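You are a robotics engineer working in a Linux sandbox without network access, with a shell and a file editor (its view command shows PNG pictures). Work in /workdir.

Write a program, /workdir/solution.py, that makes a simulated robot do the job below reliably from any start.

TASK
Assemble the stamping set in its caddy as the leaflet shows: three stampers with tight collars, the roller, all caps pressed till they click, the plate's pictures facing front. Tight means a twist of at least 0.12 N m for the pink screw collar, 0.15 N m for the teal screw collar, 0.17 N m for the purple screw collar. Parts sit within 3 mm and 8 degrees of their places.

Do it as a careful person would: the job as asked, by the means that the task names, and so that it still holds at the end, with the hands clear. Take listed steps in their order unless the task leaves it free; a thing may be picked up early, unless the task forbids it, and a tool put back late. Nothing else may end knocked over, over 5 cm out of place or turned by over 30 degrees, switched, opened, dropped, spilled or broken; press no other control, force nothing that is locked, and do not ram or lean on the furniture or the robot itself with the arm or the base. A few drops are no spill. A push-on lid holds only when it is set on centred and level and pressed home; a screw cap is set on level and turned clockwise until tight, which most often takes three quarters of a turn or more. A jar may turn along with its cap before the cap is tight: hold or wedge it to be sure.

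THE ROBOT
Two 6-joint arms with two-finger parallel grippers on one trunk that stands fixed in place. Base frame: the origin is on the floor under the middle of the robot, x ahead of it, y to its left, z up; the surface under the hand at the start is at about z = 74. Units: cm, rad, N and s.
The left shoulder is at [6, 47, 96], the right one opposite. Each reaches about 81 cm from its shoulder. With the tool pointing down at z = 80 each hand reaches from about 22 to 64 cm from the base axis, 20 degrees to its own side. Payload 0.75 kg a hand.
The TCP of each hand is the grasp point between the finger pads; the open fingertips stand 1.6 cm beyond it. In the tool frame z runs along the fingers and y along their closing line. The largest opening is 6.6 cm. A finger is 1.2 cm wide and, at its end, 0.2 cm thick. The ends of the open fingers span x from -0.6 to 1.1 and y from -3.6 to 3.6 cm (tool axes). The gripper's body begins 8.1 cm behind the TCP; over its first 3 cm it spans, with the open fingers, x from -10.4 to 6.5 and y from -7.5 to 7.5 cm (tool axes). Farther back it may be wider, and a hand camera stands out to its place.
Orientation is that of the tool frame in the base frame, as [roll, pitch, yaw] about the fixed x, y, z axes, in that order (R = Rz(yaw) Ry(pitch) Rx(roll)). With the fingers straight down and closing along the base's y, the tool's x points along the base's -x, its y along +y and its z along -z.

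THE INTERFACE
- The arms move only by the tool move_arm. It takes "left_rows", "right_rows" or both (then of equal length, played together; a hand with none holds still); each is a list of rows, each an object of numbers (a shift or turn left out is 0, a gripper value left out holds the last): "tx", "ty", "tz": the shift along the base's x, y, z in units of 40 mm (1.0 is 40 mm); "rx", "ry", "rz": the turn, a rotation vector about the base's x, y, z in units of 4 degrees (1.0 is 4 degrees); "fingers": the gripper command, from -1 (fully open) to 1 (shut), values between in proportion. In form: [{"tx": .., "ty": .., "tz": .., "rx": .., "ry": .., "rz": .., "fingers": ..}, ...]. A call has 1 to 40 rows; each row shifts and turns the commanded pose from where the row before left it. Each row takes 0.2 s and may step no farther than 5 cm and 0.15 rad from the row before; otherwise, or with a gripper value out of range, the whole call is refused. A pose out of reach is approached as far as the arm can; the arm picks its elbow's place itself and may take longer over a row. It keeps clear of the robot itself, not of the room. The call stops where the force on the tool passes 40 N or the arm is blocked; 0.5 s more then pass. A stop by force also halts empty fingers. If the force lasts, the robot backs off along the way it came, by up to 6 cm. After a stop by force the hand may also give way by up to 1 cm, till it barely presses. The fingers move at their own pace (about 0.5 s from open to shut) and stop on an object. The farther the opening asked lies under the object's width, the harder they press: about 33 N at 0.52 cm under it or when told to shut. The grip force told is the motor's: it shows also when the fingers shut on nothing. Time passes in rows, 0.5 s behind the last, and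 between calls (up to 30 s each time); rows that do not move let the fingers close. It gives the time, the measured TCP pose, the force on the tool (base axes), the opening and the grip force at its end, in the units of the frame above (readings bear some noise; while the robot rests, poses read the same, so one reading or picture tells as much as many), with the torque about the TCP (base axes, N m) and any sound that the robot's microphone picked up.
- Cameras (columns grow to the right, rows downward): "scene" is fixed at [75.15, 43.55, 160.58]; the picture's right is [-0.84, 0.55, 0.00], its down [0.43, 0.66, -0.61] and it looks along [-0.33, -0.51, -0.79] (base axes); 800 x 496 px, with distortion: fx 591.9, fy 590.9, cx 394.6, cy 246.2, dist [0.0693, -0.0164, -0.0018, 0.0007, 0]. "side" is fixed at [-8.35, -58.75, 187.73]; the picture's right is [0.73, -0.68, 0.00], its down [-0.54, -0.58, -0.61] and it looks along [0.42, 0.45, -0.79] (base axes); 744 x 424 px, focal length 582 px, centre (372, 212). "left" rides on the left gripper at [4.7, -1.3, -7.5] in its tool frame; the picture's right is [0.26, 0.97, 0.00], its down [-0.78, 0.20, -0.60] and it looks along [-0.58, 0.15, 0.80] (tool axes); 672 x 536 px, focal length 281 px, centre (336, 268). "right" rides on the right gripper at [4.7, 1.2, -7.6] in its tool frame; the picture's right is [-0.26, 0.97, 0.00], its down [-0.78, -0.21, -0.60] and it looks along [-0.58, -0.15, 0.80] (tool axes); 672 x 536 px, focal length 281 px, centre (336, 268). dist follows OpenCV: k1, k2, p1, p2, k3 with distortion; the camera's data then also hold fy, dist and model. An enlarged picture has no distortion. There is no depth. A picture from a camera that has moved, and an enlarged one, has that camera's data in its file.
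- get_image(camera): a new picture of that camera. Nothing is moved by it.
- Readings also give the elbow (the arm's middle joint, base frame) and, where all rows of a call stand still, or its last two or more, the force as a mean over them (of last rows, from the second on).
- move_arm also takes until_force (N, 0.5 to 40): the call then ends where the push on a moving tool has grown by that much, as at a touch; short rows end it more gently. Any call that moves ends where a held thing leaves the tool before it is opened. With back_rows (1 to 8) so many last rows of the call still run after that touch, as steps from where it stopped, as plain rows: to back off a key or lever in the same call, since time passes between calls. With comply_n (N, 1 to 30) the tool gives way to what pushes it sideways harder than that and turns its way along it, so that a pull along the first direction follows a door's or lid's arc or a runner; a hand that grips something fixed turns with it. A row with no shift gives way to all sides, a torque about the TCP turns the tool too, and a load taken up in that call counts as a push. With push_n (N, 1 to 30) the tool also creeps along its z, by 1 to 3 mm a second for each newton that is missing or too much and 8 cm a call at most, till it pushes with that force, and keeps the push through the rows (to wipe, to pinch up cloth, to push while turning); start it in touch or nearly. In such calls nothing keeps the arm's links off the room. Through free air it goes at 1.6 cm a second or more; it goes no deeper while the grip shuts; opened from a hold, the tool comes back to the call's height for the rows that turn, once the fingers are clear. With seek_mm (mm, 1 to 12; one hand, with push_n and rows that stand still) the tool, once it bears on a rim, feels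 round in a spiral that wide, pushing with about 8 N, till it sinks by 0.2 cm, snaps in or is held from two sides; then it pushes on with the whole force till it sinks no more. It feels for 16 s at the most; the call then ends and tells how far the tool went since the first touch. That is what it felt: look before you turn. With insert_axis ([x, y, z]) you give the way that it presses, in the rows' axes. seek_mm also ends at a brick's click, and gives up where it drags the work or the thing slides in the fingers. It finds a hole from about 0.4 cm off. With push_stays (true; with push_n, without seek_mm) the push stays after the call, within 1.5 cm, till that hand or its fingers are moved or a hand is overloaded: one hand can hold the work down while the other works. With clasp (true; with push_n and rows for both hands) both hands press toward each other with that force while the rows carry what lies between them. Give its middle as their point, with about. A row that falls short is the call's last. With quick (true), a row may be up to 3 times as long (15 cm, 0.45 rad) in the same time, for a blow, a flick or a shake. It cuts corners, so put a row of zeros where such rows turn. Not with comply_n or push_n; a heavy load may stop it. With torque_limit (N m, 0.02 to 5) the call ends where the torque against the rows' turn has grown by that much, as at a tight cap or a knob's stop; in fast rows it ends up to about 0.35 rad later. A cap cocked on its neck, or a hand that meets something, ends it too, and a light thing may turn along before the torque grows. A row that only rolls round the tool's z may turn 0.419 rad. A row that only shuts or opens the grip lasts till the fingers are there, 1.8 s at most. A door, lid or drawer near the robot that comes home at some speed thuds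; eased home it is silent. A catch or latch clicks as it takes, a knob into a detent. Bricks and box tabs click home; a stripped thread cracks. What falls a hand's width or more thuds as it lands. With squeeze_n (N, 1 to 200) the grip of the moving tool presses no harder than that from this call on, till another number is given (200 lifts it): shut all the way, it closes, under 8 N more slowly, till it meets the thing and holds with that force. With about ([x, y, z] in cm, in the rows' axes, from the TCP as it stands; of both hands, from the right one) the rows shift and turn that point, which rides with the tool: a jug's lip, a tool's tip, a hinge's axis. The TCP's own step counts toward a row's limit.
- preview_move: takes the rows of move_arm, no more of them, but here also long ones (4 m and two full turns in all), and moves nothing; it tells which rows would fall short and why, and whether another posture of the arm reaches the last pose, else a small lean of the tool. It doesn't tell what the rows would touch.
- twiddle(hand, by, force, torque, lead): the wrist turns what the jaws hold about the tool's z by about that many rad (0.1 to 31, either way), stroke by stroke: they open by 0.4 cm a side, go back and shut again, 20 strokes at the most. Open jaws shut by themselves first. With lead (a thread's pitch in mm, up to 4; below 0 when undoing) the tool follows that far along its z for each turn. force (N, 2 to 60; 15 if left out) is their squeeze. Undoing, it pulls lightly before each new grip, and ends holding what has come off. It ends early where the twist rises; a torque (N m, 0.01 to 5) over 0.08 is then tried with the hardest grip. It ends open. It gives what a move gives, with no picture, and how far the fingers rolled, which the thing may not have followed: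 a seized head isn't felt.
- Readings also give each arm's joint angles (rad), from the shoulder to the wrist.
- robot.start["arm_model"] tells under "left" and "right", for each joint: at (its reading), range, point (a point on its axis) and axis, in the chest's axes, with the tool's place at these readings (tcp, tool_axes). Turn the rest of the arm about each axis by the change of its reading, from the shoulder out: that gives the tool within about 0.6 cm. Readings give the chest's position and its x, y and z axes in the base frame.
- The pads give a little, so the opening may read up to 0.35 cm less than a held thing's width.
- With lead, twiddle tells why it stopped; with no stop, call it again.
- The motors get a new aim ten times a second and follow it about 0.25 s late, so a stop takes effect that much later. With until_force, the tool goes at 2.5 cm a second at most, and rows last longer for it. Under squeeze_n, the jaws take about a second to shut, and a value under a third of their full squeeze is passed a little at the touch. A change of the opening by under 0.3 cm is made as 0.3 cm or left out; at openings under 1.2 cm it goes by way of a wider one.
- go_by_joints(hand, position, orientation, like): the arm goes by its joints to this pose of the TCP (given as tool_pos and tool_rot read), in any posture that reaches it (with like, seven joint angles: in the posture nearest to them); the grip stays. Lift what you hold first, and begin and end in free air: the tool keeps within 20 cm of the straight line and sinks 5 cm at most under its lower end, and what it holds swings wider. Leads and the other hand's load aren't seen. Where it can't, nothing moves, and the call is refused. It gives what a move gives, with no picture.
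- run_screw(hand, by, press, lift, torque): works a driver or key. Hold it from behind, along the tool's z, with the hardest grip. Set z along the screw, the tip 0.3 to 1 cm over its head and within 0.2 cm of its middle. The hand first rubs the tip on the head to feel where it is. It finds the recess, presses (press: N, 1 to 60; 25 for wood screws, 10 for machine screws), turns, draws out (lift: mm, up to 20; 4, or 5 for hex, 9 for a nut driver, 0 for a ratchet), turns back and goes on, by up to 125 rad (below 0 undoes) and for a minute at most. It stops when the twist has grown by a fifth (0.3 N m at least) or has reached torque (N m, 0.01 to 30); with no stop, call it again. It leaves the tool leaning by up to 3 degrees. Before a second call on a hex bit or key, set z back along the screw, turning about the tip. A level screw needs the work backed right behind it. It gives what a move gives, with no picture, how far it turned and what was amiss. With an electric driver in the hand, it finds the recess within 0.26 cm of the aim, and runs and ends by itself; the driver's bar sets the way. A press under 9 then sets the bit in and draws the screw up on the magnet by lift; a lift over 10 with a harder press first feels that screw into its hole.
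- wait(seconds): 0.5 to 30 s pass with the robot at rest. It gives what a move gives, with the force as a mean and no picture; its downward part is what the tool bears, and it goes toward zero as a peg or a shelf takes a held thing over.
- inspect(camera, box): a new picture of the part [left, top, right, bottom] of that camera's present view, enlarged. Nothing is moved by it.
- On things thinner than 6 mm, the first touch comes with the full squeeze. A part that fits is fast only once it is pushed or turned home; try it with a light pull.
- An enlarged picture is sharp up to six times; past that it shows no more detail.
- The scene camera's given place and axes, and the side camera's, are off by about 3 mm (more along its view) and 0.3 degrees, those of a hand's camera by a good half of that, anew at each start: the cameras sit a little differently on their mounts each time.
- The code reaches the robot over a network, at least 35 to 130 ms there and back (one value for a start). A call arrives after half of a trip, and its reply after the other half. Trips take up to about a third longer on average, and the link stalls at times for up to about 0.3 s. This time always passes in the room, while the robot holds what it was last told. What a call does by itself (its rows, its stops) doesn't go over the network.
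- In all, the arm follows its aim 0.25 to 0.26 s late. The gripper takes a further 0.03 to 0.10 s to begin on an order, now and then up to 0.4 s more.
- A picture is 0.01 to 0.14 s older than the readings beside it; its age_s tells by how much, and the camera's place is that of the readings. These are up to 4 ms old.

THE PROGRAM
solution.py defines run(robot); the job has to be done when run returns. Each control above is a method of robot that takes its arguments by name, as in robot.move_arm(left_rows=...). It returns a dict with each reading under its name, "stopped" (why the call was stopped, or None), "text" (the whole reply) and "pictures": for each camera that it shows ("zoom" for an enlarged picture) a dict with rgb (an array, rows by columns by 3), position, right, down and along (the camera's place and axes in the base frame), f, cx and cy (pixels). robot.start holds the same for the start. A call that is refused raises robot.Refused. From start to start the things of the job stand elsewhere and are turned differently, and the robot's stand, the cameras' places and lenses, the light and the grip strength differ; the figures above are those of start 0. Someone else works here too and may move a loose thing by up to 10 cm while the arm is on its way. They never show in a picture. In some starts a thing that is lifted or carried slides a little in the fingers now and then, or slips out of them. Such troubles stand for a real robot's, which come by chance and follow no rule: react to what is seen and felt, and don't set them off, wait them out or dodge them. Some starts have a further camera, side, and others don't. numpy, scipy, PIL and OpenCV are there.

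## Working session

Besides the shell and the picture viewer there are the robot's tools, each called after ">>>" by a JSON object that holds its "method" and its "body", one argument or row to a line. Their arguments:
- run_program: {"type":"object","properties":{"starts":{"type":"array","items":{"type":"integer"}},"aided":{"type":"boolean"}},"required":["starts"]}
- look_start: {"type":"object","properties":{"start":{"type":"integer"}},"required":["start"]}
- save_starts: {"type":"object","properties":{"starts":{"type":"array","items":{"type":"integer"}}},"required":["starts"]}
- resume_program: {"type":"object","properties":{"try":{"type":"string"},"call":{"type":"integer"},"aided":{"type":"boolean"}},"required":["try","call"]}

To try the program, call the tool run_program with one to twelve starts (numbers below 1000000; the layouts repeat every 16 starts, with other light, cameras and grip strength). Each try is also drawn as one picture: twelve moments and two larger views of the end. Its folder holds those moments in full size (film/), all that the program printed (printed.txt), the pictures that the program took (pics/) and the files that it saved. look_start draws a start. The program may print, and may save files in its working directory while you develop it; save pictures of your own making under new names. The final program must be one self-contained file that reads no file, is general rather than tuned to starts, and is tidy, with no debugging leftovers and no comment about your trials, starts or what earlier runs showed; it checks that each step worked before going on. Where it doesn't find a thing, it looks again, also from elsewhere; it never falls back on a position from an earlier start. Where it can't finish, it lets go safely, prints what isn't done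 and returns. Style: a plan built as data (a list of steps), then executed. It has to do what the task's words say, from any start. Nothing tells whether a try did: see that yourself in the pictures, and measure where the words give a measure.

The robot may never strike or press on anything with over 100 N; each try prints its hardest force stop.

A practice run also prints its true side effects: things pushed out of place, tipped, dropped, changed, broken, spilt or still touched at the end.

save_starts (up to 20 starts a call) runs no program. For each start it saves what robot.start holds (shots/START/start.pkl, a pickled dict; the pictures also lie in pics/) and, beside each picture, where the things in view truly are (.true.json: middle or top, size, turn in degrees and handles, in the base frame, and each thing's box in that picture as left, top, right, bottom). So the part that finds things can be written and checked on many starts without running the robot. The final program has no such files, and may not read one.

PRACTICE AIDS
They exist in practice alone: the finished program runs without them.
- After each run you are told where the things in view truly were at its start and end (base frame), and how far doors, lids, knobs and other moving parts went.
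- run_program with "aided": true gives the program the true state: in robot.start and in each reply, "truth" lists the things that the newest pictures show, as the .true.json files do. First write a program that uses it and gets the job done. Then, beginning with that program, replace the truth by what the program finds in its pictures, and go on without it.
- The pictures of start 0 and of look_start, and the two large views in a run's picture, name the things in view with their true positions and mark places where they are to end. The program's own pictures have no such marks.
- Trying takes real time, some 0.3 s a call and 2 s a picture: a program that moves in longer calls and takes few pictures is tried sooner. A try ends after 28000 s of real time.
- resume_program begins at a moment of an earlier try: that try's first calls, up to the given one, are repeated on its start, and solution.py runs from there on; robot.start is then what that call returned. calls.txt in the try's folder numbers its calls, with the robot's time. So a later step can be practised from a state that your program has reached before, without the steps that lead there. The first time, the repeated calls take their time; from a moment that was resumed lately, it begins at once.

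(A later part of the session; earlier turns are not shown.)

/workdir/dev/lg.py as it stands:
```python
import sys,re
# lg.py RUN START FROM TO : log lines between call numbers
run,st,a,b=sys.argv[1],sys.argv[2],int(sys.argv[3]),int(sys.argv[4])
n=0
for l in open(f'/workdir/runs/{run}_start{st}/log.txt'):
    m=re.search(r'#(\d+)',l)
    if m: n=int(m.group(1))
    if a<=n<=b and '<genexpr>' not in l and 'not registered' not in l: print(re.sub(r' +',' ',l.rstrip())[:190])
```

>>> {"method": "run_program", "body": {
  "starts": [80,81,82,83,84,85,86,89,90,91,92,95],
  "aided": true
}}

```text
start 80: the program ran to its end; ended at 2538 s after 1609 calls; force stops 0; side effects: none; picture: runs/040_start80/film.png
truly, at the start (base frame, cm): pink stamper barrel middle [60.6, 13.7, 77.4], turned 76.0 degrees; small jelly head middle [37.6, 31.9, 74.9], turned 161.0 degrees; teal stamper barrel middle [65.4, 3.9, 76.6], turned -69.0 degrees; medium jelly head middle [35.2, 5.4, 76.0], turned -17.0 degrees; purple stamper barrel middle [36.9, 21.2, 77.4], turned 19.0 degrees; large jelly head middle [44.8, 18.8, 76.0], turned -59.0 degrees; roller handle middle [64.6, -21.8, 79.8], turned 109.0 degrees; refill roll middle [51.7, -29.2, 77.2], turned -90.0 degrees; winter picture plate middle [37.4, -11.5, 77.8], turned -90.0 degrees; pink screw collar middle [59.0, -21.0, 75.6], turned -90.0 degrees; pink dust cap middle [37.3, -29.5, 75.8], turned -90.0 degrees; teal screw collar middle [44.5, -29.5, 75.6], turned -90.0 degrees; teal dust cap middle [37.0, -1.5, 75.8], turned -145.0 degrees; purple screw collar middle [44.5, -21.2, 75.6], turned -90.0 degrees; purple dust cap middle [36.3, 11.6, 75.8], turned -37.0 degrees; yellow end cap middle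 [51.7, -21.2, 75.4], turned -90.0 degrees
truly, at the end (base frame, cm): pink stamper barrel middle [51.6, 8.3, 78.2], turned 30.0 degrees; teal stamper barrel middle [51.6, 1.9, 78.2], turned -150.0 degrees; purple stamper barrel middle [51.5, -5.3, 78.2], turned 88.0 degrees; roller handle middle [51.5, -12.3, 81.0], turned 87.0 degrees; refill roll middle [51.5, -12.4, 83.5], turned -113.0 degrees; winter picture plate middle [57.2, -1.6, 78.6], turned -90.0 degrees; pink screw collar middle [51.6, 8.3, 80.8], turned -58.0 degrees; pink dust cap middle [51.6, 8.3, 82.1], turned -140.0 degrees; teal screw collar middle [51.6, 1.9, 80.8], turned -24.0 degrees; teal dust cap middle [51.6, 1.9, 82.1], turned -86.0 degrees; purple screw collar middle [51.5, -5.3, 80.8], turned 161.0 degrees; purple dust cap middle [51.5, -5.3, 82.1], turned -111.0 degrees; yellow end cap middle [51.5, -12.3, 86.7], turned 129.0 degrees
done 24 of 24 calls 1609 real 1643 []

start 81: the program ran to its end; ended at 2200 s after 1406 calls; force stops 0; side effects: none; picture: runs/040_start81/film.png
truly, at the start (base frame, cm): pink stamper barrel middle [57.1, 6.2, 77.4], turned 66.0 degrees; small jelly head middle [42.3, 31.3, 74.9], turned -90.0 degrees; teal stamper barrel middle [57.4, 29.4, 77.4], turned -80.0 degrees; medium jelly head middle [34.9, 28.2, 76.0], turned 126.0 degrees; purple stamper barrel middle [32.3, 16.6, 77.4], turned -25.0 degrees; large jelly head middle [45.7, 22.1, 76.0], turned -113.0 degrees; roller handle middle [60.4, -21.8, 79.8], turned 87.0 degrees; refill roll middle [46.9, -31.3, 77.2], turned -90.0 degrees; winter picture plate middle [32.4, -11.5, 77.8], turned -90.0 degrees; pink screw collar middle [54.0, -21.0, 75.6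], turned -90.0 degrees; pink dust cap middle [32.3, -29.5, 75.8], turned -90.0 degrees; teal screw collar middle [39.5, -29.5, 75.6], turned -90.0 degrees; teal dust cap middle [31.1, -0.9, 75.8], turned -142.0 degrees; purple screw collar middle [39.5, -21.2, 75.6], turned -90.0 degrees; purple dust cap middle [31.9, 8.2, 75.8], turned 38.0 degrees; yellow end cap middle [46.7, -21.2, 75.4], turned -90.0 degrees
truly, at the end (base frame, cm): pink stamper barrel middle [46.7, 8.3, 78.2], turned 28.0 degrees; teal stamper barrel middle [46.6, 1.9, 78.2], turned -32.0 degrees; purple stamper barrel middle [46.6, -5.3, 78.2], turned -151.0 degrees; roller handle middle [46.6, -12.3, 81.0], turned 118.0 degrees; refill roll middle [46.6, -12.3, 83.5], turned -108.0 degrees; winter picture plate middle [52.4, -1.5, 78.6], turned -90.0 degrees; pink screw collar middle [46.7, 8.3, 80.8], turned -94.0 degrees; pink dust cap middle [46.7, 8.3, 82.1], turned -146.0 degrees; teal screw collar middle [46.6, 1.9, 80.8], turned 16.0 degrees; teal dust cap middle [46.6, 1.9, 82.1], turned -76.0 degrees; purple screw collar middle [46.6, -5.3, 80.8], turned 134.0 degrees; purple dust cap middle [46.6, -5.3, 82.1], turned 17.0 degrees; yellow end cap middle [46.6, -12.3, 86.6], turned 119.0 degrees
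done 24 of 24 calls 1406 real 1487 []

start 82: the program ran to its end; ended at 2579 s after 1760 calls; force stops 0; side effects: none; picture: runs/040_start82/film.png
truly, at the start (base frame, cm): pink stamper barrel middle [60.4, 4.2, 76.6], turned 133.0 degrees; small jelly head middle [31.3, 9.1, 76.0], turned -54.0 degrees; teal stamper barrel middle [61.8, -2.7, 75.6], turned 75.0 degrees; medium jelly head middle [34.3, 23.0, 76.0], turned -4.0 degrees; purple stamper barrel middle [44.0, 12.5, 77.4], turned 120.0 degrees; large jelly head middle [36.9, 11.3, 76.0], turned -120.0 degrees; roller handle middle [59.7, -36.6, 79.8], turned 111.0 degrees; refill roll middle [48.4, -35.0, 77.2], turned -157.0 degrees; winter picture plate middle [32.4, -16.5, 77.8], turned -90.0 degrees; pink screw collar middle [54.5, -24.4, 75.6], turned 23.0 degrees; pink dust cap middle [32.3, -34.5, 75.8], turned -90.0 degrees; teal screw collar middle [39.5, -34.5, 75.6], turned -90.0 degrees; teal dust cap middle [33.8, -6.5, 75.8], turned -76.0 degrees; purple screw collar middle [39.5, -26.2, 75.6], turned -90.0 degrees; purple dust cap middle [34.4, 2.3, 75.8], turned 52.0 degrees; yellow end cap middle [46.7, -26.2, 75.4], turned -90.0 degrees
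truly, at the end (base frame, cm): pink stamper barrel middle [46.7, 3.3, 78.2], turned 147.0 degrees; teal stamper barrel middle [46.5, -3.0, 78.2], turned 87.0 degrees; purple stamper barrel middle [46.4, -10.2, 78.2], turned -92.0 degrees; roller handle middle [46.3, -17.2, 81.0], turned 127.0 degrees; refill roll middle [46.2, -17.3, 83.5], turned 38.0 degrees; winter picture plate middle [51.9, -6.5, 78.6], turned -91.0 degrees; pink screw collar middle [46.7, 3.3, 80.8], turned -29.0 degrees; pink dust cap middle [46.7, 3.3, 82.1], turned -99.0 degrees; teal screw collar middle [46.5, -3.0, 80.8], turned 21.0 degrees; teal dust cap middle [46.5, -3.0, 82.1], turned -41.0 degrees; purple screw collar middle [46.4, -10.2, 80.8], turned 69.0 degrees; purple dust cap middle [46.4, -10.2, 82.1], turned -56.0 degrees; yellow end cap middle [46.3, -17.2, 86.6], turned 101.0 degrees; wrist cushion middle [45.9, 60.3, 75.9], turned -88.0 degrees; walnut bridge middle [53.6, 66.0, 75.6], turned -89.0 degrees; bamboo tray middle [51.1, 66.0, 75.1], turned -90.0 degrees
put the teal barrel: the teal barrel does not go in
put the purple barrel: the purple barrel does not sit right
done 24 of 24 calls 1760 real 1714 ['1#299 the teal barrel does not go in', '0#444 the purple barrel does not sit right']

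start 83: the program ran to its end; ended at 2071 s after 1346 calls; force stops 0; side effects: none; picture: runs/040_start83/film.png
truly, at the start (base frame, cm): pink stamper barrel middle [62.1, 22.0, 77.4], turned -79.0 degrees; small jelly head middle [47.8, 10.1, 76.0], turned 8.0 degrees; teal stamper barrel middle [55.6, 24.1, 77.4], turned 148.0 degrees; medium jelly head middle [44.3, 5.3, 76.0], turned 128.0 degrees; purple stamper barrel middle [35.5, 20.4, 77.4], turned 30.0 degrees; large jelly head middle [35.3, 13.6, 76.0], turned -4.0 degrees; roller handle middle [67.0, -34.7, 79.8], turned 60.0 degrees; refill roll middle [51.9, -33.0, 77.2], turned 138.0 degrees; winter picture plate middle [37.4, -16.5, 77.8], turned -90.0 degrees; pink screw collar middle [59.0, -26.0, 75.6], turned -90.0 degrees; pink dust cap middle [37.5, -32.7, 75.8], turned -93.0 degrees; teal screw collar middle [44.5, -34.5, 75.6], turned -90.0 degrees; teal dust cap middle [37.0, -1.2, 75.8], turned 89.0 degrees; purple screw collar middle [44.5, -26.2, 75.6], turned -90.0 degrees; purple dust cap middle [37.7, 5.0, 75.8], turned -90.0 degrees; yellow end cap middle [51.7, -26.2, 75.4], turned -90.0 degrees
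truly, at the end (base frame, cm): pink stamper barrel middle [51.6, 3.3, 78.2], turned -152.0 degrees; teal stamper barrel middle [51.5, -3.1, 78.2], turned 148.0 degrees; purple stamper barrel middle [51.4, -10.3, 78.2], turned 88.0 degrees; roller handle middle [51.3, -17.3, 81.0], turned 76.0 degrees; refill roll middle [51.4, -17.2, 83.5], turned 148.0 degrees; winter picture plate middle [57.0, -6.5, 78.6], turned -90.0 degrees; pink screw collar middle [51.6, 3.3, 80.8], turned -28.0 degrees; pink dust cap middle [51.6, 3.3, 82.1], turned 70.0 degrees; teal screw collar middle [51.5, -3.1, 80.8], turned 4.0 degrees; teal dust cap middle [51.5, -3.1, 82.1], turned 164.0 degrees; purple screw collar middle [51.4, -10.3, 80.8], turned 125.0 degrees; purple dust cap middle [51.4, -10.3, 82.1], turned 159.0 degrees; yellow end cap middle [51.3, -17.3, 86.6], turned 106.0 degrees
done 24 of 24 calls 1346 real 1413 []

start 84: the program ran to its end; ended at 2266 s after 1473 calls; force stops 0; side effects: none; picture: runs/040_start84/film.png
truly, at the start (base frame, cm): pink stamper barrel middle [57.8, 14.1, 77.4], turned 91.0 degrees; small jelly head middle [53.3, 21.9, 76.0], turned -150.0 degrees; teal stamper barrel middle [63.1, -9.4, 77.4], turned 105.0 degrees; medium jelly head middle [47.3, 23.3, 76.0], turned 104.0 degrees; purple stamper barrel middle [36.2, 28.4, 77.4], turned 137.0 degrees; large jelly head middle [36.0, 21.0, 76.0], turned -167.0 degrees; roller handle middle [71.6, -29.0, 79.8], turned -120.0 degrees; refill roll middle [53.0, -31.1, 77.2], turned 72.0 degrees; winter picture plate middle [37.4, -11.5, 77.8], turned -90.0 degrees; pink screw collar middle [59.2, -19.7, 75.6], turned 77.0 degrees; pink dust cap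 middle [37.3, -29.5, 75.8], turned -90.0 degrees; teal screw collar middle [44.5, -29.5, 75.6], turned -90.0 degrees; teal dust cap middle [37.3, 1.0, 75.8], turned -90.0 degrees; purple screw collar middle [46.1, -20.7, 75.6], turned -94.0 degrees; purple dust cap middle [37.7, 10.0, 75.8], turned -90.0 degrees; yellow end cap middle [51.7, -21.2, 75.4], turned -90.0 degrees
truly, at the end (base frame, cm): pink stamper barrel middle [51.6, 8.4, 78.2], turned 148.0 degrees; teal stamper barrel middle [51.5, 2.0, 78.2], turned 148.0 degrees; purple stamper barrel middle [51.5, -5.2, 78.2], turned 29.0 degrees; roller handle middle [51.5, -12.2, 81.0], turned -138.0 degrees; refill roll middle [51.5, -12.2, 83.5], turned 113.0 degrees; winter picture plate middle [57.1, -1.4, 78.6], turned -90.0 degrees; pink screw collar middle [51.6, 8.4, 80.8], turned 92.0 degrees; pink dust cap middle [51.6, 8.4, 82.1], turned 28.0 degrees; teal screw collar middle [51.5, 2.0, 80.8], turned 27.0 degrees; teal dust cap middle [51.5, 2.0, 82.1], turned -168.0 degrees; purple screw collar middle [51.5, -5.2, 80.8], turned -15.0 degrees; purple dust cap middle [51.5, -5.2, 82.1], turned -112.0 degrees; yellow end cap middle [51.5, -12.2, 86.6], turned 142.0 degrees
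done 24 of 24 calls 1473 real 1496 []

start 85: the program ran to its end; ended at 2177 s after 1426 calls; force stops 0; side effects: none; picture: runs/040_start85/film.png
truly, at the start (base frame, cm): pink stamper barrel middle [56.5, 14.0, 75.2], turned 112.0 degrees; small jelly head middle [38.9, 16.7, 76.0], turned -84.0 degrees; teal stamper barrel middle [56.2, 0.2, 75.6], turned 90.0 degrees; medium jelly head middle [34.5, 22.9, 76.0], turned 22.0 degrees; purple stamper barrel middle [41.0, 28.8, 77.4], turned -13.0 degrees; large jelly head middle [27.8, 19.2, 76.0], turned -146.0 degrees; roller handle middle [59.4, -32.4, 75.9], turned 111.0 degrees; refill roll middle [43.6, -28.8, 77.2], turned 37.0 degrees; winter picture plate middle [27.4, -11.5, 77.8], turned -90.0 degrees; pink screw collar middle [49.6, -23.0, 75.6], turned -40.0 degrees; pink dust cap middle [27.3, -29.5, 75.8], turned -90.0 degrees; teal screw collar middle [35.4, -29.9, 75.6], turned 141.0 degrees; teal dust cap middle [27.9, -4.6, 75.8], turned -24.0 degrees; purple screw collar middle [34.5, -21.2, 75.6], turned -90.0 degrees; purple dust cap middle [29.1, 4.4, 75.8], turned 59.0 degrees; yellow end cap middle [41.7, -21.2, 75.4], turned -90.0 degrees
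truly, at the end (base frame, cm): pink stamper barrel middle [41.7, 8.3, 78.2], turned 90.0 degrees; teal stamper barrel middle [41.6, 1.9, 78.2], turned 29.0 degrees; purple stamper barrel middle [41.6, -5.3, 78.2], turned -151.0 degrees; roller handle middle [41.6, -12.3, 81.0], turned -163.0 degrees; refill roll middle [41.6, -12.2, 83.5], turned -123.0 degrees; winter picture plate middle [47.3, -1.6, 78.6], turned -90.0 degrees; pink screw collar middle [41.7, 8.3, 80.8], turned 58.0 degrees; pink dust cap middle [41.7, 8.3, 82.1], turned -131.0 degrees; teal screw collar middle [41.6, 1.9, 80.8], turned -89.0 degrees; teal dust cap middle [41.6, 1.9, 82.1], turned -24.0 degrees; purple screw collar middle [41.6, -5.3, 80.8], turned 113.0 degrees; purple dust cap middle [41.6, -5.3, 82.1], turned -175.0 degrees; yellow end cap middle [41.5, -12.3, 86.6], turned 159.0 degrees; grey parts board middle [38.5, -2.0, 75.3], turned -90.0 degrees
put the pink jelly: the pink jelly is not where it was
done 24 of 24 calls 1426 real 1501 ['5#348 the pink jelly is not where it was']

start 86: the program ran to its end; ended at 2267 s after 1505 calls; force stops 2, the hardest at 40 N; side effects: none; picture: runs/040_start86/film.png
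truly, at the start (base frame, cm): pink stamper barrel middle [64.9, 12.4, 76.6], turned 11.0 degrees; small jelly head middle [40.4, 18.3, 76.0], turned 147.0 degrees; teal stamper barrel middle [68.5, 22.0, 75.6], turned 79.0 degrees; medium jelly head middle [42.4, 29.2, 76.0], turned -46.0 degrees; purple stamper barrel middle [51.7, 25.2, 77.4], turned -99.0 degrees; large jelly head middle [49.9, 18.3, 76.0], turned -124.0 degrees; roller handle middle [70.5, -31.8, 75.9], turned -110.0 degrees; refill roll middle [51.7, -29.2, 77.2], turned -90.0 degrees; winter picture plate middle [37.4, -11.5, 77.8], turned -90.0 degrees; pink screw collar middle [59.0, -21.0, 75.6], turned -90.0 degrees; pink dust cap middle [37.3, -29.5, 75.8], turned -90.0 degrees; teal screw collar middle [44.5, -29.5, 75.6], turned -90.0 degrees; teal dust cap middle [37.3, 1.0, 75.8], turned -90.0 degrees; purple screw collar middle [45.1, -19.3, 75.6], turned 13.0 degrees; purple dust cap middle [37.3, 8.8, 75.8], turned -160.0 degrees; yellow end cap middle [51.7, -21.2, 75.4], turned -90.0 degrees
truly, at the end (base frame, cm): pink stamper barrel middle [51.6, 8.4, 78.2], turned -33.0 degrees; teal stamper barrel middle [51.5, 2.0, 78.2], turned 88.0 degrees; purple stamper barrel middle [51.6, -5.2, 78.2], turned -90.0 degrees; roller handle middle [51.5, -12.2, 81.0], turned -135.0 degrees; refill roll middle [51.5, -12.1, 83.5], turned -80.0 degrees; winter picture plate middle [57.2, -1.4, 78.6], turned -90.0 degrees; pink screw collar middle [51.6, 8.4, 80.8], turned -33.0 degrees; pink dust cap middle [51.6, 8.4, 82.1], turned -134.0 degrees; teal screw collar middle [51.5, 2.0, 80.8], turned 135.0 degrees; teal dust cap middle [51.5, 2.0, 82.1], turned -149.0 degrees; purple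 screw collar middle [51.6, -5.2, 80.8], turned 96.0 degrees; purple dust cap middle [51.6, -5.2, 82.1], turned 122.0 degrees; yellow end cap middle [51.5, -12.2, 86.6], turned 172.0 degrees
put the plate: stopped in row 2 (right hand): the force on the tool passed its limit at 40 N (the readings are from after the stop); the commanded pose is now the measured one
put the plate: stopped in row 9 (right hand): the force on the tool passed its limit at 40 N (the readings are from after the stop); the commanded pose is now the measured one
done 24 of 24 calls 1505 real 1622 ['22#1381 stopped in row 2 (right hand): the force on the tool passed its limit ', '22#1440 stopped in row 9 (right hand): the force on the tool passed its limit ']

start 89: the program ran to its end; ended at 2043 s after 1356 calls; force stops 0; side effects: none; picture: runs/040_start89/film.png
truly, at the start (base frame, cm): pink stamper barrel middle [51.1, 17.3, 77.4], turned 67.0 degrees; small jelly head middle [30.0, -10.6, 76.0], turned -83.0 degrees; teal stamper barrel middle [62.3, 24.3, 76.6], turned -156.0 degrees; medium jelly head middle [28.1, 28.1, 75.2], turned 107.0 degrees; purple stamper barrel middle [37.7, 26.6, 77.0], turned 172.0 degrees; large jelly head middle [45.9, 17.8, 76.0], turned -168.0 degrees; roller handle middle [55.3, -45.0, 75.9], turned 171.0 degrees; refill roll middle [46.7, -34.2, 77.2], turned -90.0 degrees; winter picture plate middle [32.4, -16.5, 77.8], turned -90.0 degrees; pink screw collar middle [54.0, -26.0, 75.6], turned -90.0 degrees; pink dust cap middle [32.3, -34.5, 75.8], turned -90.0 degrees; teal screw collar middle [39.5, -34.5, 75.6], turned -90.0 degrees; teal dust cap middle [32.6, -5.0, 75.8], turned -176.0 degrees; purple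 screw collar middle [38.4, -24.2, 75.6], turned 102.0 degrees; purple dust cap middle [32.7, 5.0, 75.8], turned -90.0 degrees; yellow end cap middle [48.3, -24.7, 75.4], turned -52.0 degrees
truly, at the end (base frame, cm): pink stamper barrel middle [46.6, 3.3, 78.2], turned 27.0 degrees; small jelly head middle [46.6, 3.3, 81.2], turned -73.0 degrees; teal stamper barrel middle [46.6, -3.1, 78.2], turned 148.0 degrees; purple stamper barrel middle [46.6, -10.3, 78.2], turned 29.0 degrees; roller handle middle [46.5, -17.3, 81.0], turned -50.0 degrees; refill roll middle [46.5, -17.2, 83.5], turned 95.0 degrees; winter picture plate middle [52.3, -6.5, 78.6], turned -90.0 degrees; pink screw collar middle [46.6, 3.3, 80.8], turned -4.0 degrees; pink dust cap middle [46.6, 3.3, 82.3], turned 26.0 degrees; teal screw collar middle [46.6, -3.1, 80.8], turned -10.0 degrees; teal dust cap middle [46.6, -3.1, 82.1], turned -135.0 degrees; purple screw collar middle [46.6, -10.3, 80.8], turned 26.0 degrees; purple dust cap middle [46.6, -10.3, 82.1], turned -96.0 degrees; yellow end cap middle [46.5, -17.3, 86.6], turned -57.0 degrees; grey parts board middle [43.5, -7.0, 75.3], turned -90.0 degrees
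done 24 of 24 calls 1356 real 1400 []

start 90: the program ran to its end; ended at 1898 s after 1306 calls; force stops 0; side effects: none; picture: runs/040_start90/film.png
truly, at the start (base frame, cm): pink stamper barrel middle [54.7, 23.8, 76.6], turned -31.0 degrees; small jelly head middle [27.6, 23.2, 76.0], turned -139.0 degrees; teal stamper barrel middle [58.7, 0.7, 75.6], turned -111.0 degrees; medium jelly head middle [42.0, 21.3, 76.0], turned 24.0 degrees; purple stamper barrel middle [28.4, 35.0, 76.0], turned 3.0 degrees; large jelly head middle [35.1, 15.6, 76.0], turned -171.0 degrees; roller handle middle [50.9, -26.4, 80.6], turned -65.0 degrees; refill roll middle [40.4, -30.8, 77.2], turned 106.0 degrees; winter picture plate middle [27.4, -11.5, 77.8], turned -90.0 degrees; pink screw collar middle [49.0, -21.0, 75.6], turned -90.0 degrees; pink dust cap middle [27.3, -29.5, 75.8], turned -90.0 degrees; teal screw collar middle [34.5, -29.5, 75.6], turned -90.0 degrees; teal dust cap middle [28.0, -4.6, 75.8], turned 23.0 degrees; purple screw collar middle [34.5, -21.2, 75.6], turned -90.0 degrees; purple dust cap middle [27.7, 10.0, 75.8], turned -90.0 degrees; yellow end cap middle [41.7, -21.2, 75.4], turned -90.0 degrees
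truly, at the end (base frame, cm): pink stamper barrel middle [41.7, 8.3, 78.2], turned -34.0 degrees; teal stamper barrel middle [41.6, 1.9, 78.2], turned -153.0 degrees; purple stamper barrel middle [41.5, -5.3, 78.2], turned 89.0 degrees; roller handle middle [41.4, -12.3, 81.0], turned 133.0 degrees; refill roll middle [41.4, -12.2, 83.5], turned -67.0 degrees; winter picture plate middle [47.1, -1.6, 78.6], turned -90.0 degrees; pink screw collar middle [41.7, 8.3, 80.8], turned 30.0 degrees; pink dust cap middle [41.7, 8.3, 82.1], turned -143.0 degrees; teal screw collar middle [41.6, 1.9, 80.8], turned 139.0 degrees; teal dust cap middle [41.6, 1.9, 82.1], turned 1.0 degrees; purple screw collar middle [41.5, -5.3, 80.8], turned 9.0 degrees; purple dust cap middle [41.5, -5.3, 82.1], turned -46.0 degrees; yellow end cap middle [41.4, -12.3, 86.6], turned 110.0 degrees; grey parts board middle [38.5, -2.0, 75.3], turned -90.0 degrees; stamping caddy middle [43.4, -2.0, 75.9], turned -91.0 degrees
done 24 of 24 calls 1306 real 1350 []

start 91: the program ran to its end; ended at 1304 s after 876 calls; force stops 0; side effects: none; picture: runs/040_start91/film.png
truly, at the start (base frame, cm): pink stamper barrel middle [67.7, 21.6, 75.2], turned 94.0 degrees; small jelly head middle [41.4, 15.2, 76.0], turned -146.0 degrees; teal stamper barrel middle [68.3, 15.7, 75.6], turned -89.0 degrees; medium jelly head middle [38.6, 26.6, 76.0], turned 89.0 degrees; purple stamper barrel middle [46.9, 26.7, 77.4], turned 105.0 degrees; large jelly head middle [51.9, 18.9, 76.0], turned -11.0 degrees; roller handle middle [36.4, -19.6, 80.6], turned -10.0 degrees; refill roll middle [51.7, -29.2, 77.2], turned -90.0 degrees; winter picture plate middle [37.4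, -11.5, 77.8], turned -90.0 degrees; pink screw collar middle [59.0, -21.0, 75.6], turned -90.0 degrees; pink dust cap middle [37.3, -29.5, 75.8], turned -90.0 degrees; teal screw collar middle [44.5, -29.5, 75.6], turned -90.0 degrees; teal dust cap middle [37.3, 1.0, 75.8], turned -90.0 degrees; purple screw collar middle [46.1, -21.1, 75.6], turned -3.0 degrees; purple dust cap middle [37.7, 10.0, 75.8], turned -90.0 degrees; yellow end cap middle [51.7, -21.2, 75.4], turned -90.0 degrees
truly, at the end (base frame, cm): pink stamper barrel middle [57.6, 24.0, 76.1], turned 93.0 degrees; small jelly head middle [41.4, 15.2, 76.0], turned -146.0 degrees; teal stamper barrel middle [51.6, 1.9, 78.2], turned -90.0 degrees; medium jelly head middle [38.6, 26.6, 76.0], turned 89.0 degrees; purple stamper barrel middle [46.9, 26.7, 77.4], turned 105.0 degrees; large jelly head middle [51.9, 18.9, 76.0], turned -11.0 degrees; roller handle middle [36.4, -19.6, 80.6], turned -10.0 degrees; refill roll middle [51.7, -29.2, 77.2], turned -90.0 degrees; winter picture plate middle [37.4, -11.5, 77.8], turned -90.0 degrees; pink screw collar middle [59.0, -21.0, 75.6], turned -90.0 degrees; pink dust cap middle [37.3, -29.5, 75.8], turned -90.0 degrees; teal screw collar middle [44.5, -29.5, 75.6], turned -90.0 degrees; teal dust cap middle [37.3, 1.0, 75.8], turned -90.0 degrees; purple screw collar middle [46.1, -21.1, 75.6], turned -3.0 degrees; purple dust cap middle [37.7, 10.0, 75.8], turned -90.0 degrees; yellow end cap middle [51.7, -21.2, 75.4], turned -90.0 degrees
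put the purple barrel: the purple barrel is not where it was
put the pink barrel: stopped in row 7 (left hand): the held thing left the tool; the commanded pose is now the measured one
put the purple barrel: the purple barrel is not where it was
put the pink barrel: the pink barrel does not go in
put the purple barrel: the purple barrel is not where it was
put the pink barrel: the pink barrel is not where it was
put the purple barrel: the purple barrel is not where it was
not parked left
done 1 of 24 calls 876 real 1087 ['0#198 the purple barrel is not where it was', '2#311 stopped in row 7 (left hand): the held thing left the tool; the comman', '0#378 the purple barrel is not where it was', '2#614 the pink barrel does not go in', '0#681 the purple barrel is not where it was', '2#746 the pink barrel is not where it was', '0#811 the purple barrel is not where it was', '2#876 the pink barrel is not where it was']

start 92: the program ran to its end; ended at 356 s after 277 calls; force stops 0; side effects: none; picture: runs/040_start92/film.png
truly, at the start (base frame, cm): pink stamper barrel middle [65.3, 19.3, 76.6], turned 155.0 degrees; small jelly head middle [45.5, 11.3, 76.0], turned -48.0 degrees; teal stamper barrel middle [66.3, 3.5, 75.6], turned 100.0 degrees; medium jelly head middle [34.7, 23.2, 76.0], turned 101.0 degrees; purple stamper barrel middle [43.0, 18.9, 77.4], turned -127.0 degrees; large jelly head middle [51.1, 24.1, 76.0], turned 99.0 degrees; roller handle middle [66.8, -33.5, 79.8], turned -13.0 degrees; refill roll middle [51.7, -29.2, 77.2], turned -90.0 degrees; winter picture plate middle [37.4, -11.5, 77.8], turned -90.0 degrees; pink screw collar middle [59.0, -21.0, 75.6], turned -90.0 degrees; pink dust cap middle [37.3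, -29.5, 75.8], turned -90.0 degrees; teal screw collar middle [44.5, -29.5, 75.6], turned -90.0 degrees; teal dust cap middle [35.6, -1.2, 75.8], turned -42.0 degrees; purple screw collar middle [44.5, -21.2, 75.6], turned -90.0 degrees; purple dust cap middle [37.7, 10.0, 75.8], turned -90.0 degrees; yellow end cap middle [51.7, -21.2, 75.4], turned -90.0 degrees
truly, at the end (base frame, cm): pink stamper barrel middle [51.6, 8.3, 78.2], turned 90.0 degrees; small jelly head middle [45.5, 11.3, 76.0], turned -48.0 degrees; teal stamper barrel middle [66.4, -1.2, 75.6], turned 16.0 degrees; medium jelly head middle [34.7, 23.2, 76.0], turned 101.0 degrees; purple stamper barrel middle [51.6, -5.3, 78.2], turned -90.0 degrees; large jelly head middle [51.1, 24.1, 76.0], turned 99.0 degrees; roller handle middle [66.8, -33.5, 79.8], turned -13.0 degrees; refill roll middle [51.7, -29.2, 77.2], turned -90.0 degrees; winter picture plate middle [37.4, -11.5, 77.8], turned -90.0 degrees; pink screw collar middle [59.0, -21.0, 75.6], turned -90.0 degrees; pink dust cap middle [37.3, -29.5, 75.8], turned -90.0 degrees; teal screw collar middle [44.5, -29.5, 75.6], turned -90.0 degrees; teal dust cap middle [35.6, -1.2, 75.8], turned -42.0 degrees; purple screw collar middle [44.5, -21.2, 75.6], turned -90.0 degrees; purple dust cap middle [37.7, 10.0, 75.8], turned -90.0 degrees; yellow end cap middle [51.7, -21.2, 75.4], turned -90.0 degrees
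put the teal barrel: stopped in row 6 (left hand): the held thing left the tool; the commanded pose is now the measured one
put the teal barrel: no grasp takes the teal barrel to its place
put the teal barrel: no grasp takes the teal barrel to its place
put the teal barrel: no grasp takes the teal barrel to its place
put the teal barrel: no grasp takes the teal barrel to its place
put the teal barrel: no grasp takes the teal barrel to its place
put the teal barrel: no grasp takes the teal barrel to its place
done 2 of 24 calls 277 real 548 ['1#85 stopped in row 6 (left hand): the held thing left the tool; the comman', '1#188 no grasp takes the teal barrel to its place', '1#207 no grasp takes the teal barrel to its place', '1#221 no grasp takes the teal barrel to its place', '1#235 no grasp takes the teal barrel to its place', '1#249 no grasp takes the teal barrel to its place', '1#263 no grasp takes the teal barrel to its place', '1#277 no grasp takes the teal barrel to its place']

start 95: the program ran to its end; ended at 2039 s after 1361 calls; force stops 0; side effects: none; picture: runs/040_start95/film.png
truly, at the start (base frame, cm): pink stamper barrel middle [52.4, 13.3, 77.4], turned -50.0 degrees; small jelly head middle [39.8, 4.0, 76.0], turned -9.0 degrees; teal stamper barrel middle [68.2, 22.1, 76.6], turned -85.0 degrees; medium jelly head middle [35.0, 26.9, 75.3], turned -177.0 degrees; purple stamper barrel middle [33.4, 17.6, 77.4], turned -167.0 degrees; large jelly head middle [46.6, 16.9, 76.0], turned 149.0 degrees; roller handle middle [59.8, -27.8, 79.8], turned -90.0 degrees; refill roll middle [46.7, -34.2, 77.2], turned -90.0 degrees; winter picture plate middle [32.4, -16.5, 77.8], turned -90.0 degrees; pink screw collar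 middle [54.3, -27.7, 75.6], turned 96.0 degrees; pink dust cap middle [32.3, -34.5, 75.8], turned -90.0 degrees; teal screw collar middle [39.5, -34.5, 75.6], turned -90.0 degrees; teal dust cap middle [31.2, -0.6, 75.8], turned -10.0 degrees; purple screw collar middle [38.5, -25.9, 75.6], turned 117.0 degrees; purple dust cap middle [32.7, 5.0, 75.8], turned -90.0 degrees; yellow end cap middle [46.7, -26.2, 75.4], turned -90.0 degrees
truly, at the end (base frame, cm): pink stamper barrel middle [46.6, 3.3, 78.2], turned -90.0 degrees; teal stamper barrel middle [46.6, -3.1, 78.2], turned -91.0 degrees; purple stamper barrel middle [46.5, -10.3, 78.2], turned 88.0 degrees; roller handle middle [46.5, -17.3, 81.0], turned 175.0 degrees; refill roll middle [46.5, -17.3, 83.5], turned 157.0 degrees; winter picture plate middle [52.1, -6.5, 78.6], turned -90.0 degrees; pink screw collar middle [46.6, 3.3, 80.8], turned -146.0 degrees; pink dust cap middle [46.6, 3.3, 82.1], turned 50.0 degrees; teal screw collar middle [46.6, -3.1, 80.8], turned 31.0 degrees; teal dust cap middle [46.6, -3.1, 82.1], turned -31.0 degrees; purple screw collar middle [46.5, -10.3, 80.8], turned -15.0 degrees; purple dust cap middle [46.5, -10.3, 82.1], turned 161.0 degrees; yellow end cap middle [46.5, -17.3, 86.6], turned 115.0 degrees; grey parts board middle [43.5, -7.0, 75.3], turned -90.0 degrees
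put the purple barrel: the purple barrel does not sit right
put the pink jelly: the pink jelly is not where it was
put the pink cap: the pink cap does not sit right
done 24 of 24 calls 1361 real 1447 ['0#138 the purple barrel does not sit right', '5#342 the pink jelly is not where it was', '16#1081 the pink cap does not sit right']
```

```bash
cd /workdir; awk '/STEP 16/,/STEP 18/' runs/040_start89/log.txt | grep -v "not registered" | sed 's/  */ /g' | cut -c1-170; grep -n "heard" runs/040_start89/log.txt | cut -c1-100; echo; python dev/lg.py 040 92 60 200 | cut -c1-170
```

```text
STEP 16 put pink cap #1101 t1701
 grasp right tilt 30 az -48 camz -0.5 q [ 0.8 0.38 2.37 -0.95 0.68 2.49] h1.3 rise 2.3 1 0.7s
 #1107 locate s0.98 [ 32.88 -34.43 75.87] err [ 0.11 -0.1 0.07] tilt 0/0
 grasp right tilt 30 az -48 camz -0.5 q [ 0.8 0.37 2.37 -0.96 0.68 2.5 ] h1.3 rise 2.3 1 0.7s
 #1111 locate s0.98 [ 32.93 -34.4 75.85] err [ 0.17 -0.08 0.05] tilt 0/0
 #1117 held s0.97 sup0.98 w2.85 foot [ 0.89 -0. 2.03] err [ 0.29 -0.14 -0.01] tilt 1/1
 #1119 held s0.99 sup1.00 w2.81 foot [ 0.88 -0.01 2.02] err [ 0.23 -0.26 0.04] tilt 2/1
 place seat right tilt 28 az 69 camz -0.5 q [ 0.84 0.89 1. 0.23 0.8 -0.44]
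 #1124 held s0.99 sup1.00 w2.81 foot [ 0.93 -0.02 2.02] err [ 0.02 0.08 -0.02] tilt 0/1
 #1124 stray pink collar s0.87 sup0.90 moved [0.04 0.1 0.03] err [0.02 0.1 0.03] tilt 1/0
 #1129 held s0.96 sup0.93 w2.81 foot [ 0.92 -0.01 2. ] err [0.02 0.17 0.02] tilt 0/1
 #1129 stray pink collar s0.95 sup0.96 moved [0.07 0.1 0.02] err [0.05 0.11 0.02] tilt 1/0
 #1129 insert from [-0.04 -0.05 1.25] [-0.3 0.1 -0.1] true [-0.06 -0.22 1.23]
 #1131 INS pink cap seat 0.01 F [-4. -5. 4.] | -9 d-2,-7 | 11 d2,6
 #1133 move_arm heard: snap
 #1136 measure_seated pink cap s0.96 sup0.94 moved [0.04 0.02 0.06] err [0.01 0.02 0.02] tilt 0/0
 => truth [46.6, 3.3, 82.3] tilt 0 yaw 26.0 off seat [0.03 0.01 0.03]
STEP 17 press pink cap #1136 t1753
 => truth [46.6, 3.3, 82.3] tilt 0 yaw 26.0 off seat [0.03 0.01 0.2 ]
STEP 18 put handle #1136 t1753
276:   #1039 move_arm   heard: snap
301:   #1096 move_arm   heard: snap
325:   #1133 move_arm   heard: snap
392:   #1274 move_arm   heard: snap

 #61 survey 138s caddy [53.1 -1.86 77.2 ] leaflet [69.95 1.64]
 teal barrel [66.01 3.56 75.58] s0.75 az 14 err [ 0.11 -0.09 -0.02] tilt 88/87
STEP 1 put teal barrel #61 t69
 grasp left tilt 50 az -25 camz -0.7 q [-0.7 1.21 0.74 0.58 0.37 -1.02] h1.4 skew 28 rise 3.5 66 49.5s
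 #67 locate s0.75 [66.38 3.43 75.51] err [ 0.48 -0.21 -0.09] tilt 88/87
 grasp left tilt 52 az -40 camz -0.8 q [-0.62 1.21 0.77 -0.23 0.25 -0.03] h1.6 skew 43 rise 3.5 66 0.9s
 #73 locate s0.75 [66.36 3.37 75.55] err [ 0.46 -0.28 -0.05] tilt 86/87
 land 2 [-0.02 -0.2 0.19] trim [ 3. 2. -3. 2. 3. -2.]
 #79 down [ 0.04 -0.03 0.31] [-0.64 1.2 0.81 -0.07 0.18 -0.21] F [ 9.3 -4.4 3.8]
 #81 held s0.46 sup0.27 w3.05 foot [ 2. -0.7 0.63] err [ 0.44 0.32 -0.01] tilt 84/87
 #83 held s0.54 sup0.35 w3.02 foot [ 2.05 -0.62 0.6 ] err [0.46 0.29 0.01] tilt 84/87
 place rest [40.8 -0.1 76.29] up [0.5 0.86 0.05] v11.6 left tilt 46 az 20 camz -0.7 q [-1.17 1.04 1.02 0.9 1.18 -2.13]
 #84 move_arm STOP stopped in row 6 (left hand): the held thing left the tool; the commanded pose is now the measured one
 TROUBLE #85 stopped in row 6 (left hand): the held thing left the tool; the commanded pose is now the measured one
 #106 survey 5s caddy [53.1 -1.86 77.2 ] leaflet [69.95 1.64]
 teal barrel [66.04 -1.15 75.59] s0.88 az -73 err [ 0.04 -0.09 -0.01] tilt 89/87
STEP 0 put purple barrel #106 t149
 grasp left tilt 37 az -83 camz -0.6 q [-0.44 0.51 1.94 -1.09 0.6 1.88] h4.4 rise 2.3 1 0.4s
 #112 locate s0.97 [42.7 18.87 77.4 ] err [ 0.1 -0.17 -0. ] tilt 1/0 dyaw -1
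 grasp left tilt 37 az -84 camz -0.6 q [-0.43 0.51 1.94 -1.07 0.62 1.88] h4.4 rise 2.3 1 0.4s
 #116 locate s0.97 [42.66 18.96 77.47] err [ 0.06 -0.08 0.07] tilt 1/0 dyaw -1
 #122 held s0.96 sup0.97 w4.10 foot [ 3.1 -0.03 4.41] err [ 0.11 -0.17 0.1 ] tilt 1/0 dyaw -1
 #124 held s0.94 sup0.95 w4.10 foot [ 3.11 -0.03 4.4 ] err [ 0.07 -0.11 0.12] tilt 2/0 dyaw -1
 place seat left tilt 40 az -45 camz -0.6 q [-0.88 0.99 0.97 0.15 0.49 -0.21]
 #129 held s0.77 sup0.75 w4.10 foot [ 3.23 -0.02 4.62] err [0.07 0.01 0.09] tilt 1/2 dyaw 0
 #138 held s0.77 sup0.73 w4.10 foot [ 3.23 -0.02 4.6 ] err [ 0.02 -0.03 0.15] tilt 0/1 dyaw -0
 #138 insert from [-0.07 -0.03 1.95] [ 0.1 -0.1 0. ] true [-0.1 -0. 1.8]
 #141 INS purple barrel seat 0.13 F [-12. 13. 5.] | -5 d-3,-0 | 3 d6,-1 | 23 d9,-9
 #146 measure_seated purple barrel s0.77 sup0.71 moved [ 0.04 -0.04 0.07] err [ 0.08 -0.06 0.07] tilt 1/0 dyaw 0
 => truth [51.6, -5.3, 78.2] tilt 0 yaw -90.0 off seat [ 0. -0. -0.]
STEP 2 put pink barrel #146 t209
 grasp left tilt 29 az -11 camz -0.5 q [-0.49 0.99 0.96 0.23 0.71 -0.45] h4.4 rise 2.3 1 0.1s
 #152 locate s0.92 [65.18 19.4 76.37] err [ 0.28 -0.05 -0.23] tilt 2/0 dyaw 1
 grasp left tilt 28 az -9 camz -0.5 q [-0.49 1. 0.93 0.24 0.74 -0.5 ] h4.4 rise 2.3 1 0.1s
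 #156 locate s0.92 [64.99 19.4 76.51] err [ 0.09 -0.05 -0.09] tilt 2/0 dyaw 1
 #164 held s0.78 sup0.66 w2.51 foot [2.65 0.02 4.68] err [ 0.27 -0.06 -0.05] tilt 1/1 dyaw 2
 #166 held s0.77 sup0.73 w2.51 foot [2.67 0.01 4.66] err [ 0.22 0. -0.02] tilt 1/1 dyaw 2
 place seat left tilt 31 az -75 camz -0.5 q [-0.6 0.78 1.31 -0.53 0.69 1.04]
 #171 held s0.77 sup0.70 w2.51 foot [2.71 0.03 4.64] err [ 0.12 -0.17 0.03] tilt 0/2 dyaw 1
 #180 held s0.84 sup0.79 w2.51 foot [2.71 0.03 4.64] err [ 0.13 -0.17 0.01] tilt 0/2 dyaw 0
 #180 insert from [ 0.03 -0.07 2.21] [ 0. -0.1 -0.6] true [-0.11 0.1 2.2 ]
 #183 INS pink barrel seat 0.10 F [-6. 3. 4.] | 23 d-0,8 | 13 d1,-3 | 20 d0,-2
 #188 measure_seated pink barrel s0.79 sup0.75 moved [ 0.01 -0.02 0.03] err [ 0.05 -0.09 0.03] tilt 2/0 dyaw 0
 => truth [51.6, 8.3, 78.2] tilt 0 yaw 90.0 off seat [-0.01 -0. -0. ]
STEP 1 put teal barrel #188 t269
 TROUBLE #188 no grasp takes the teal barrel to its place
```

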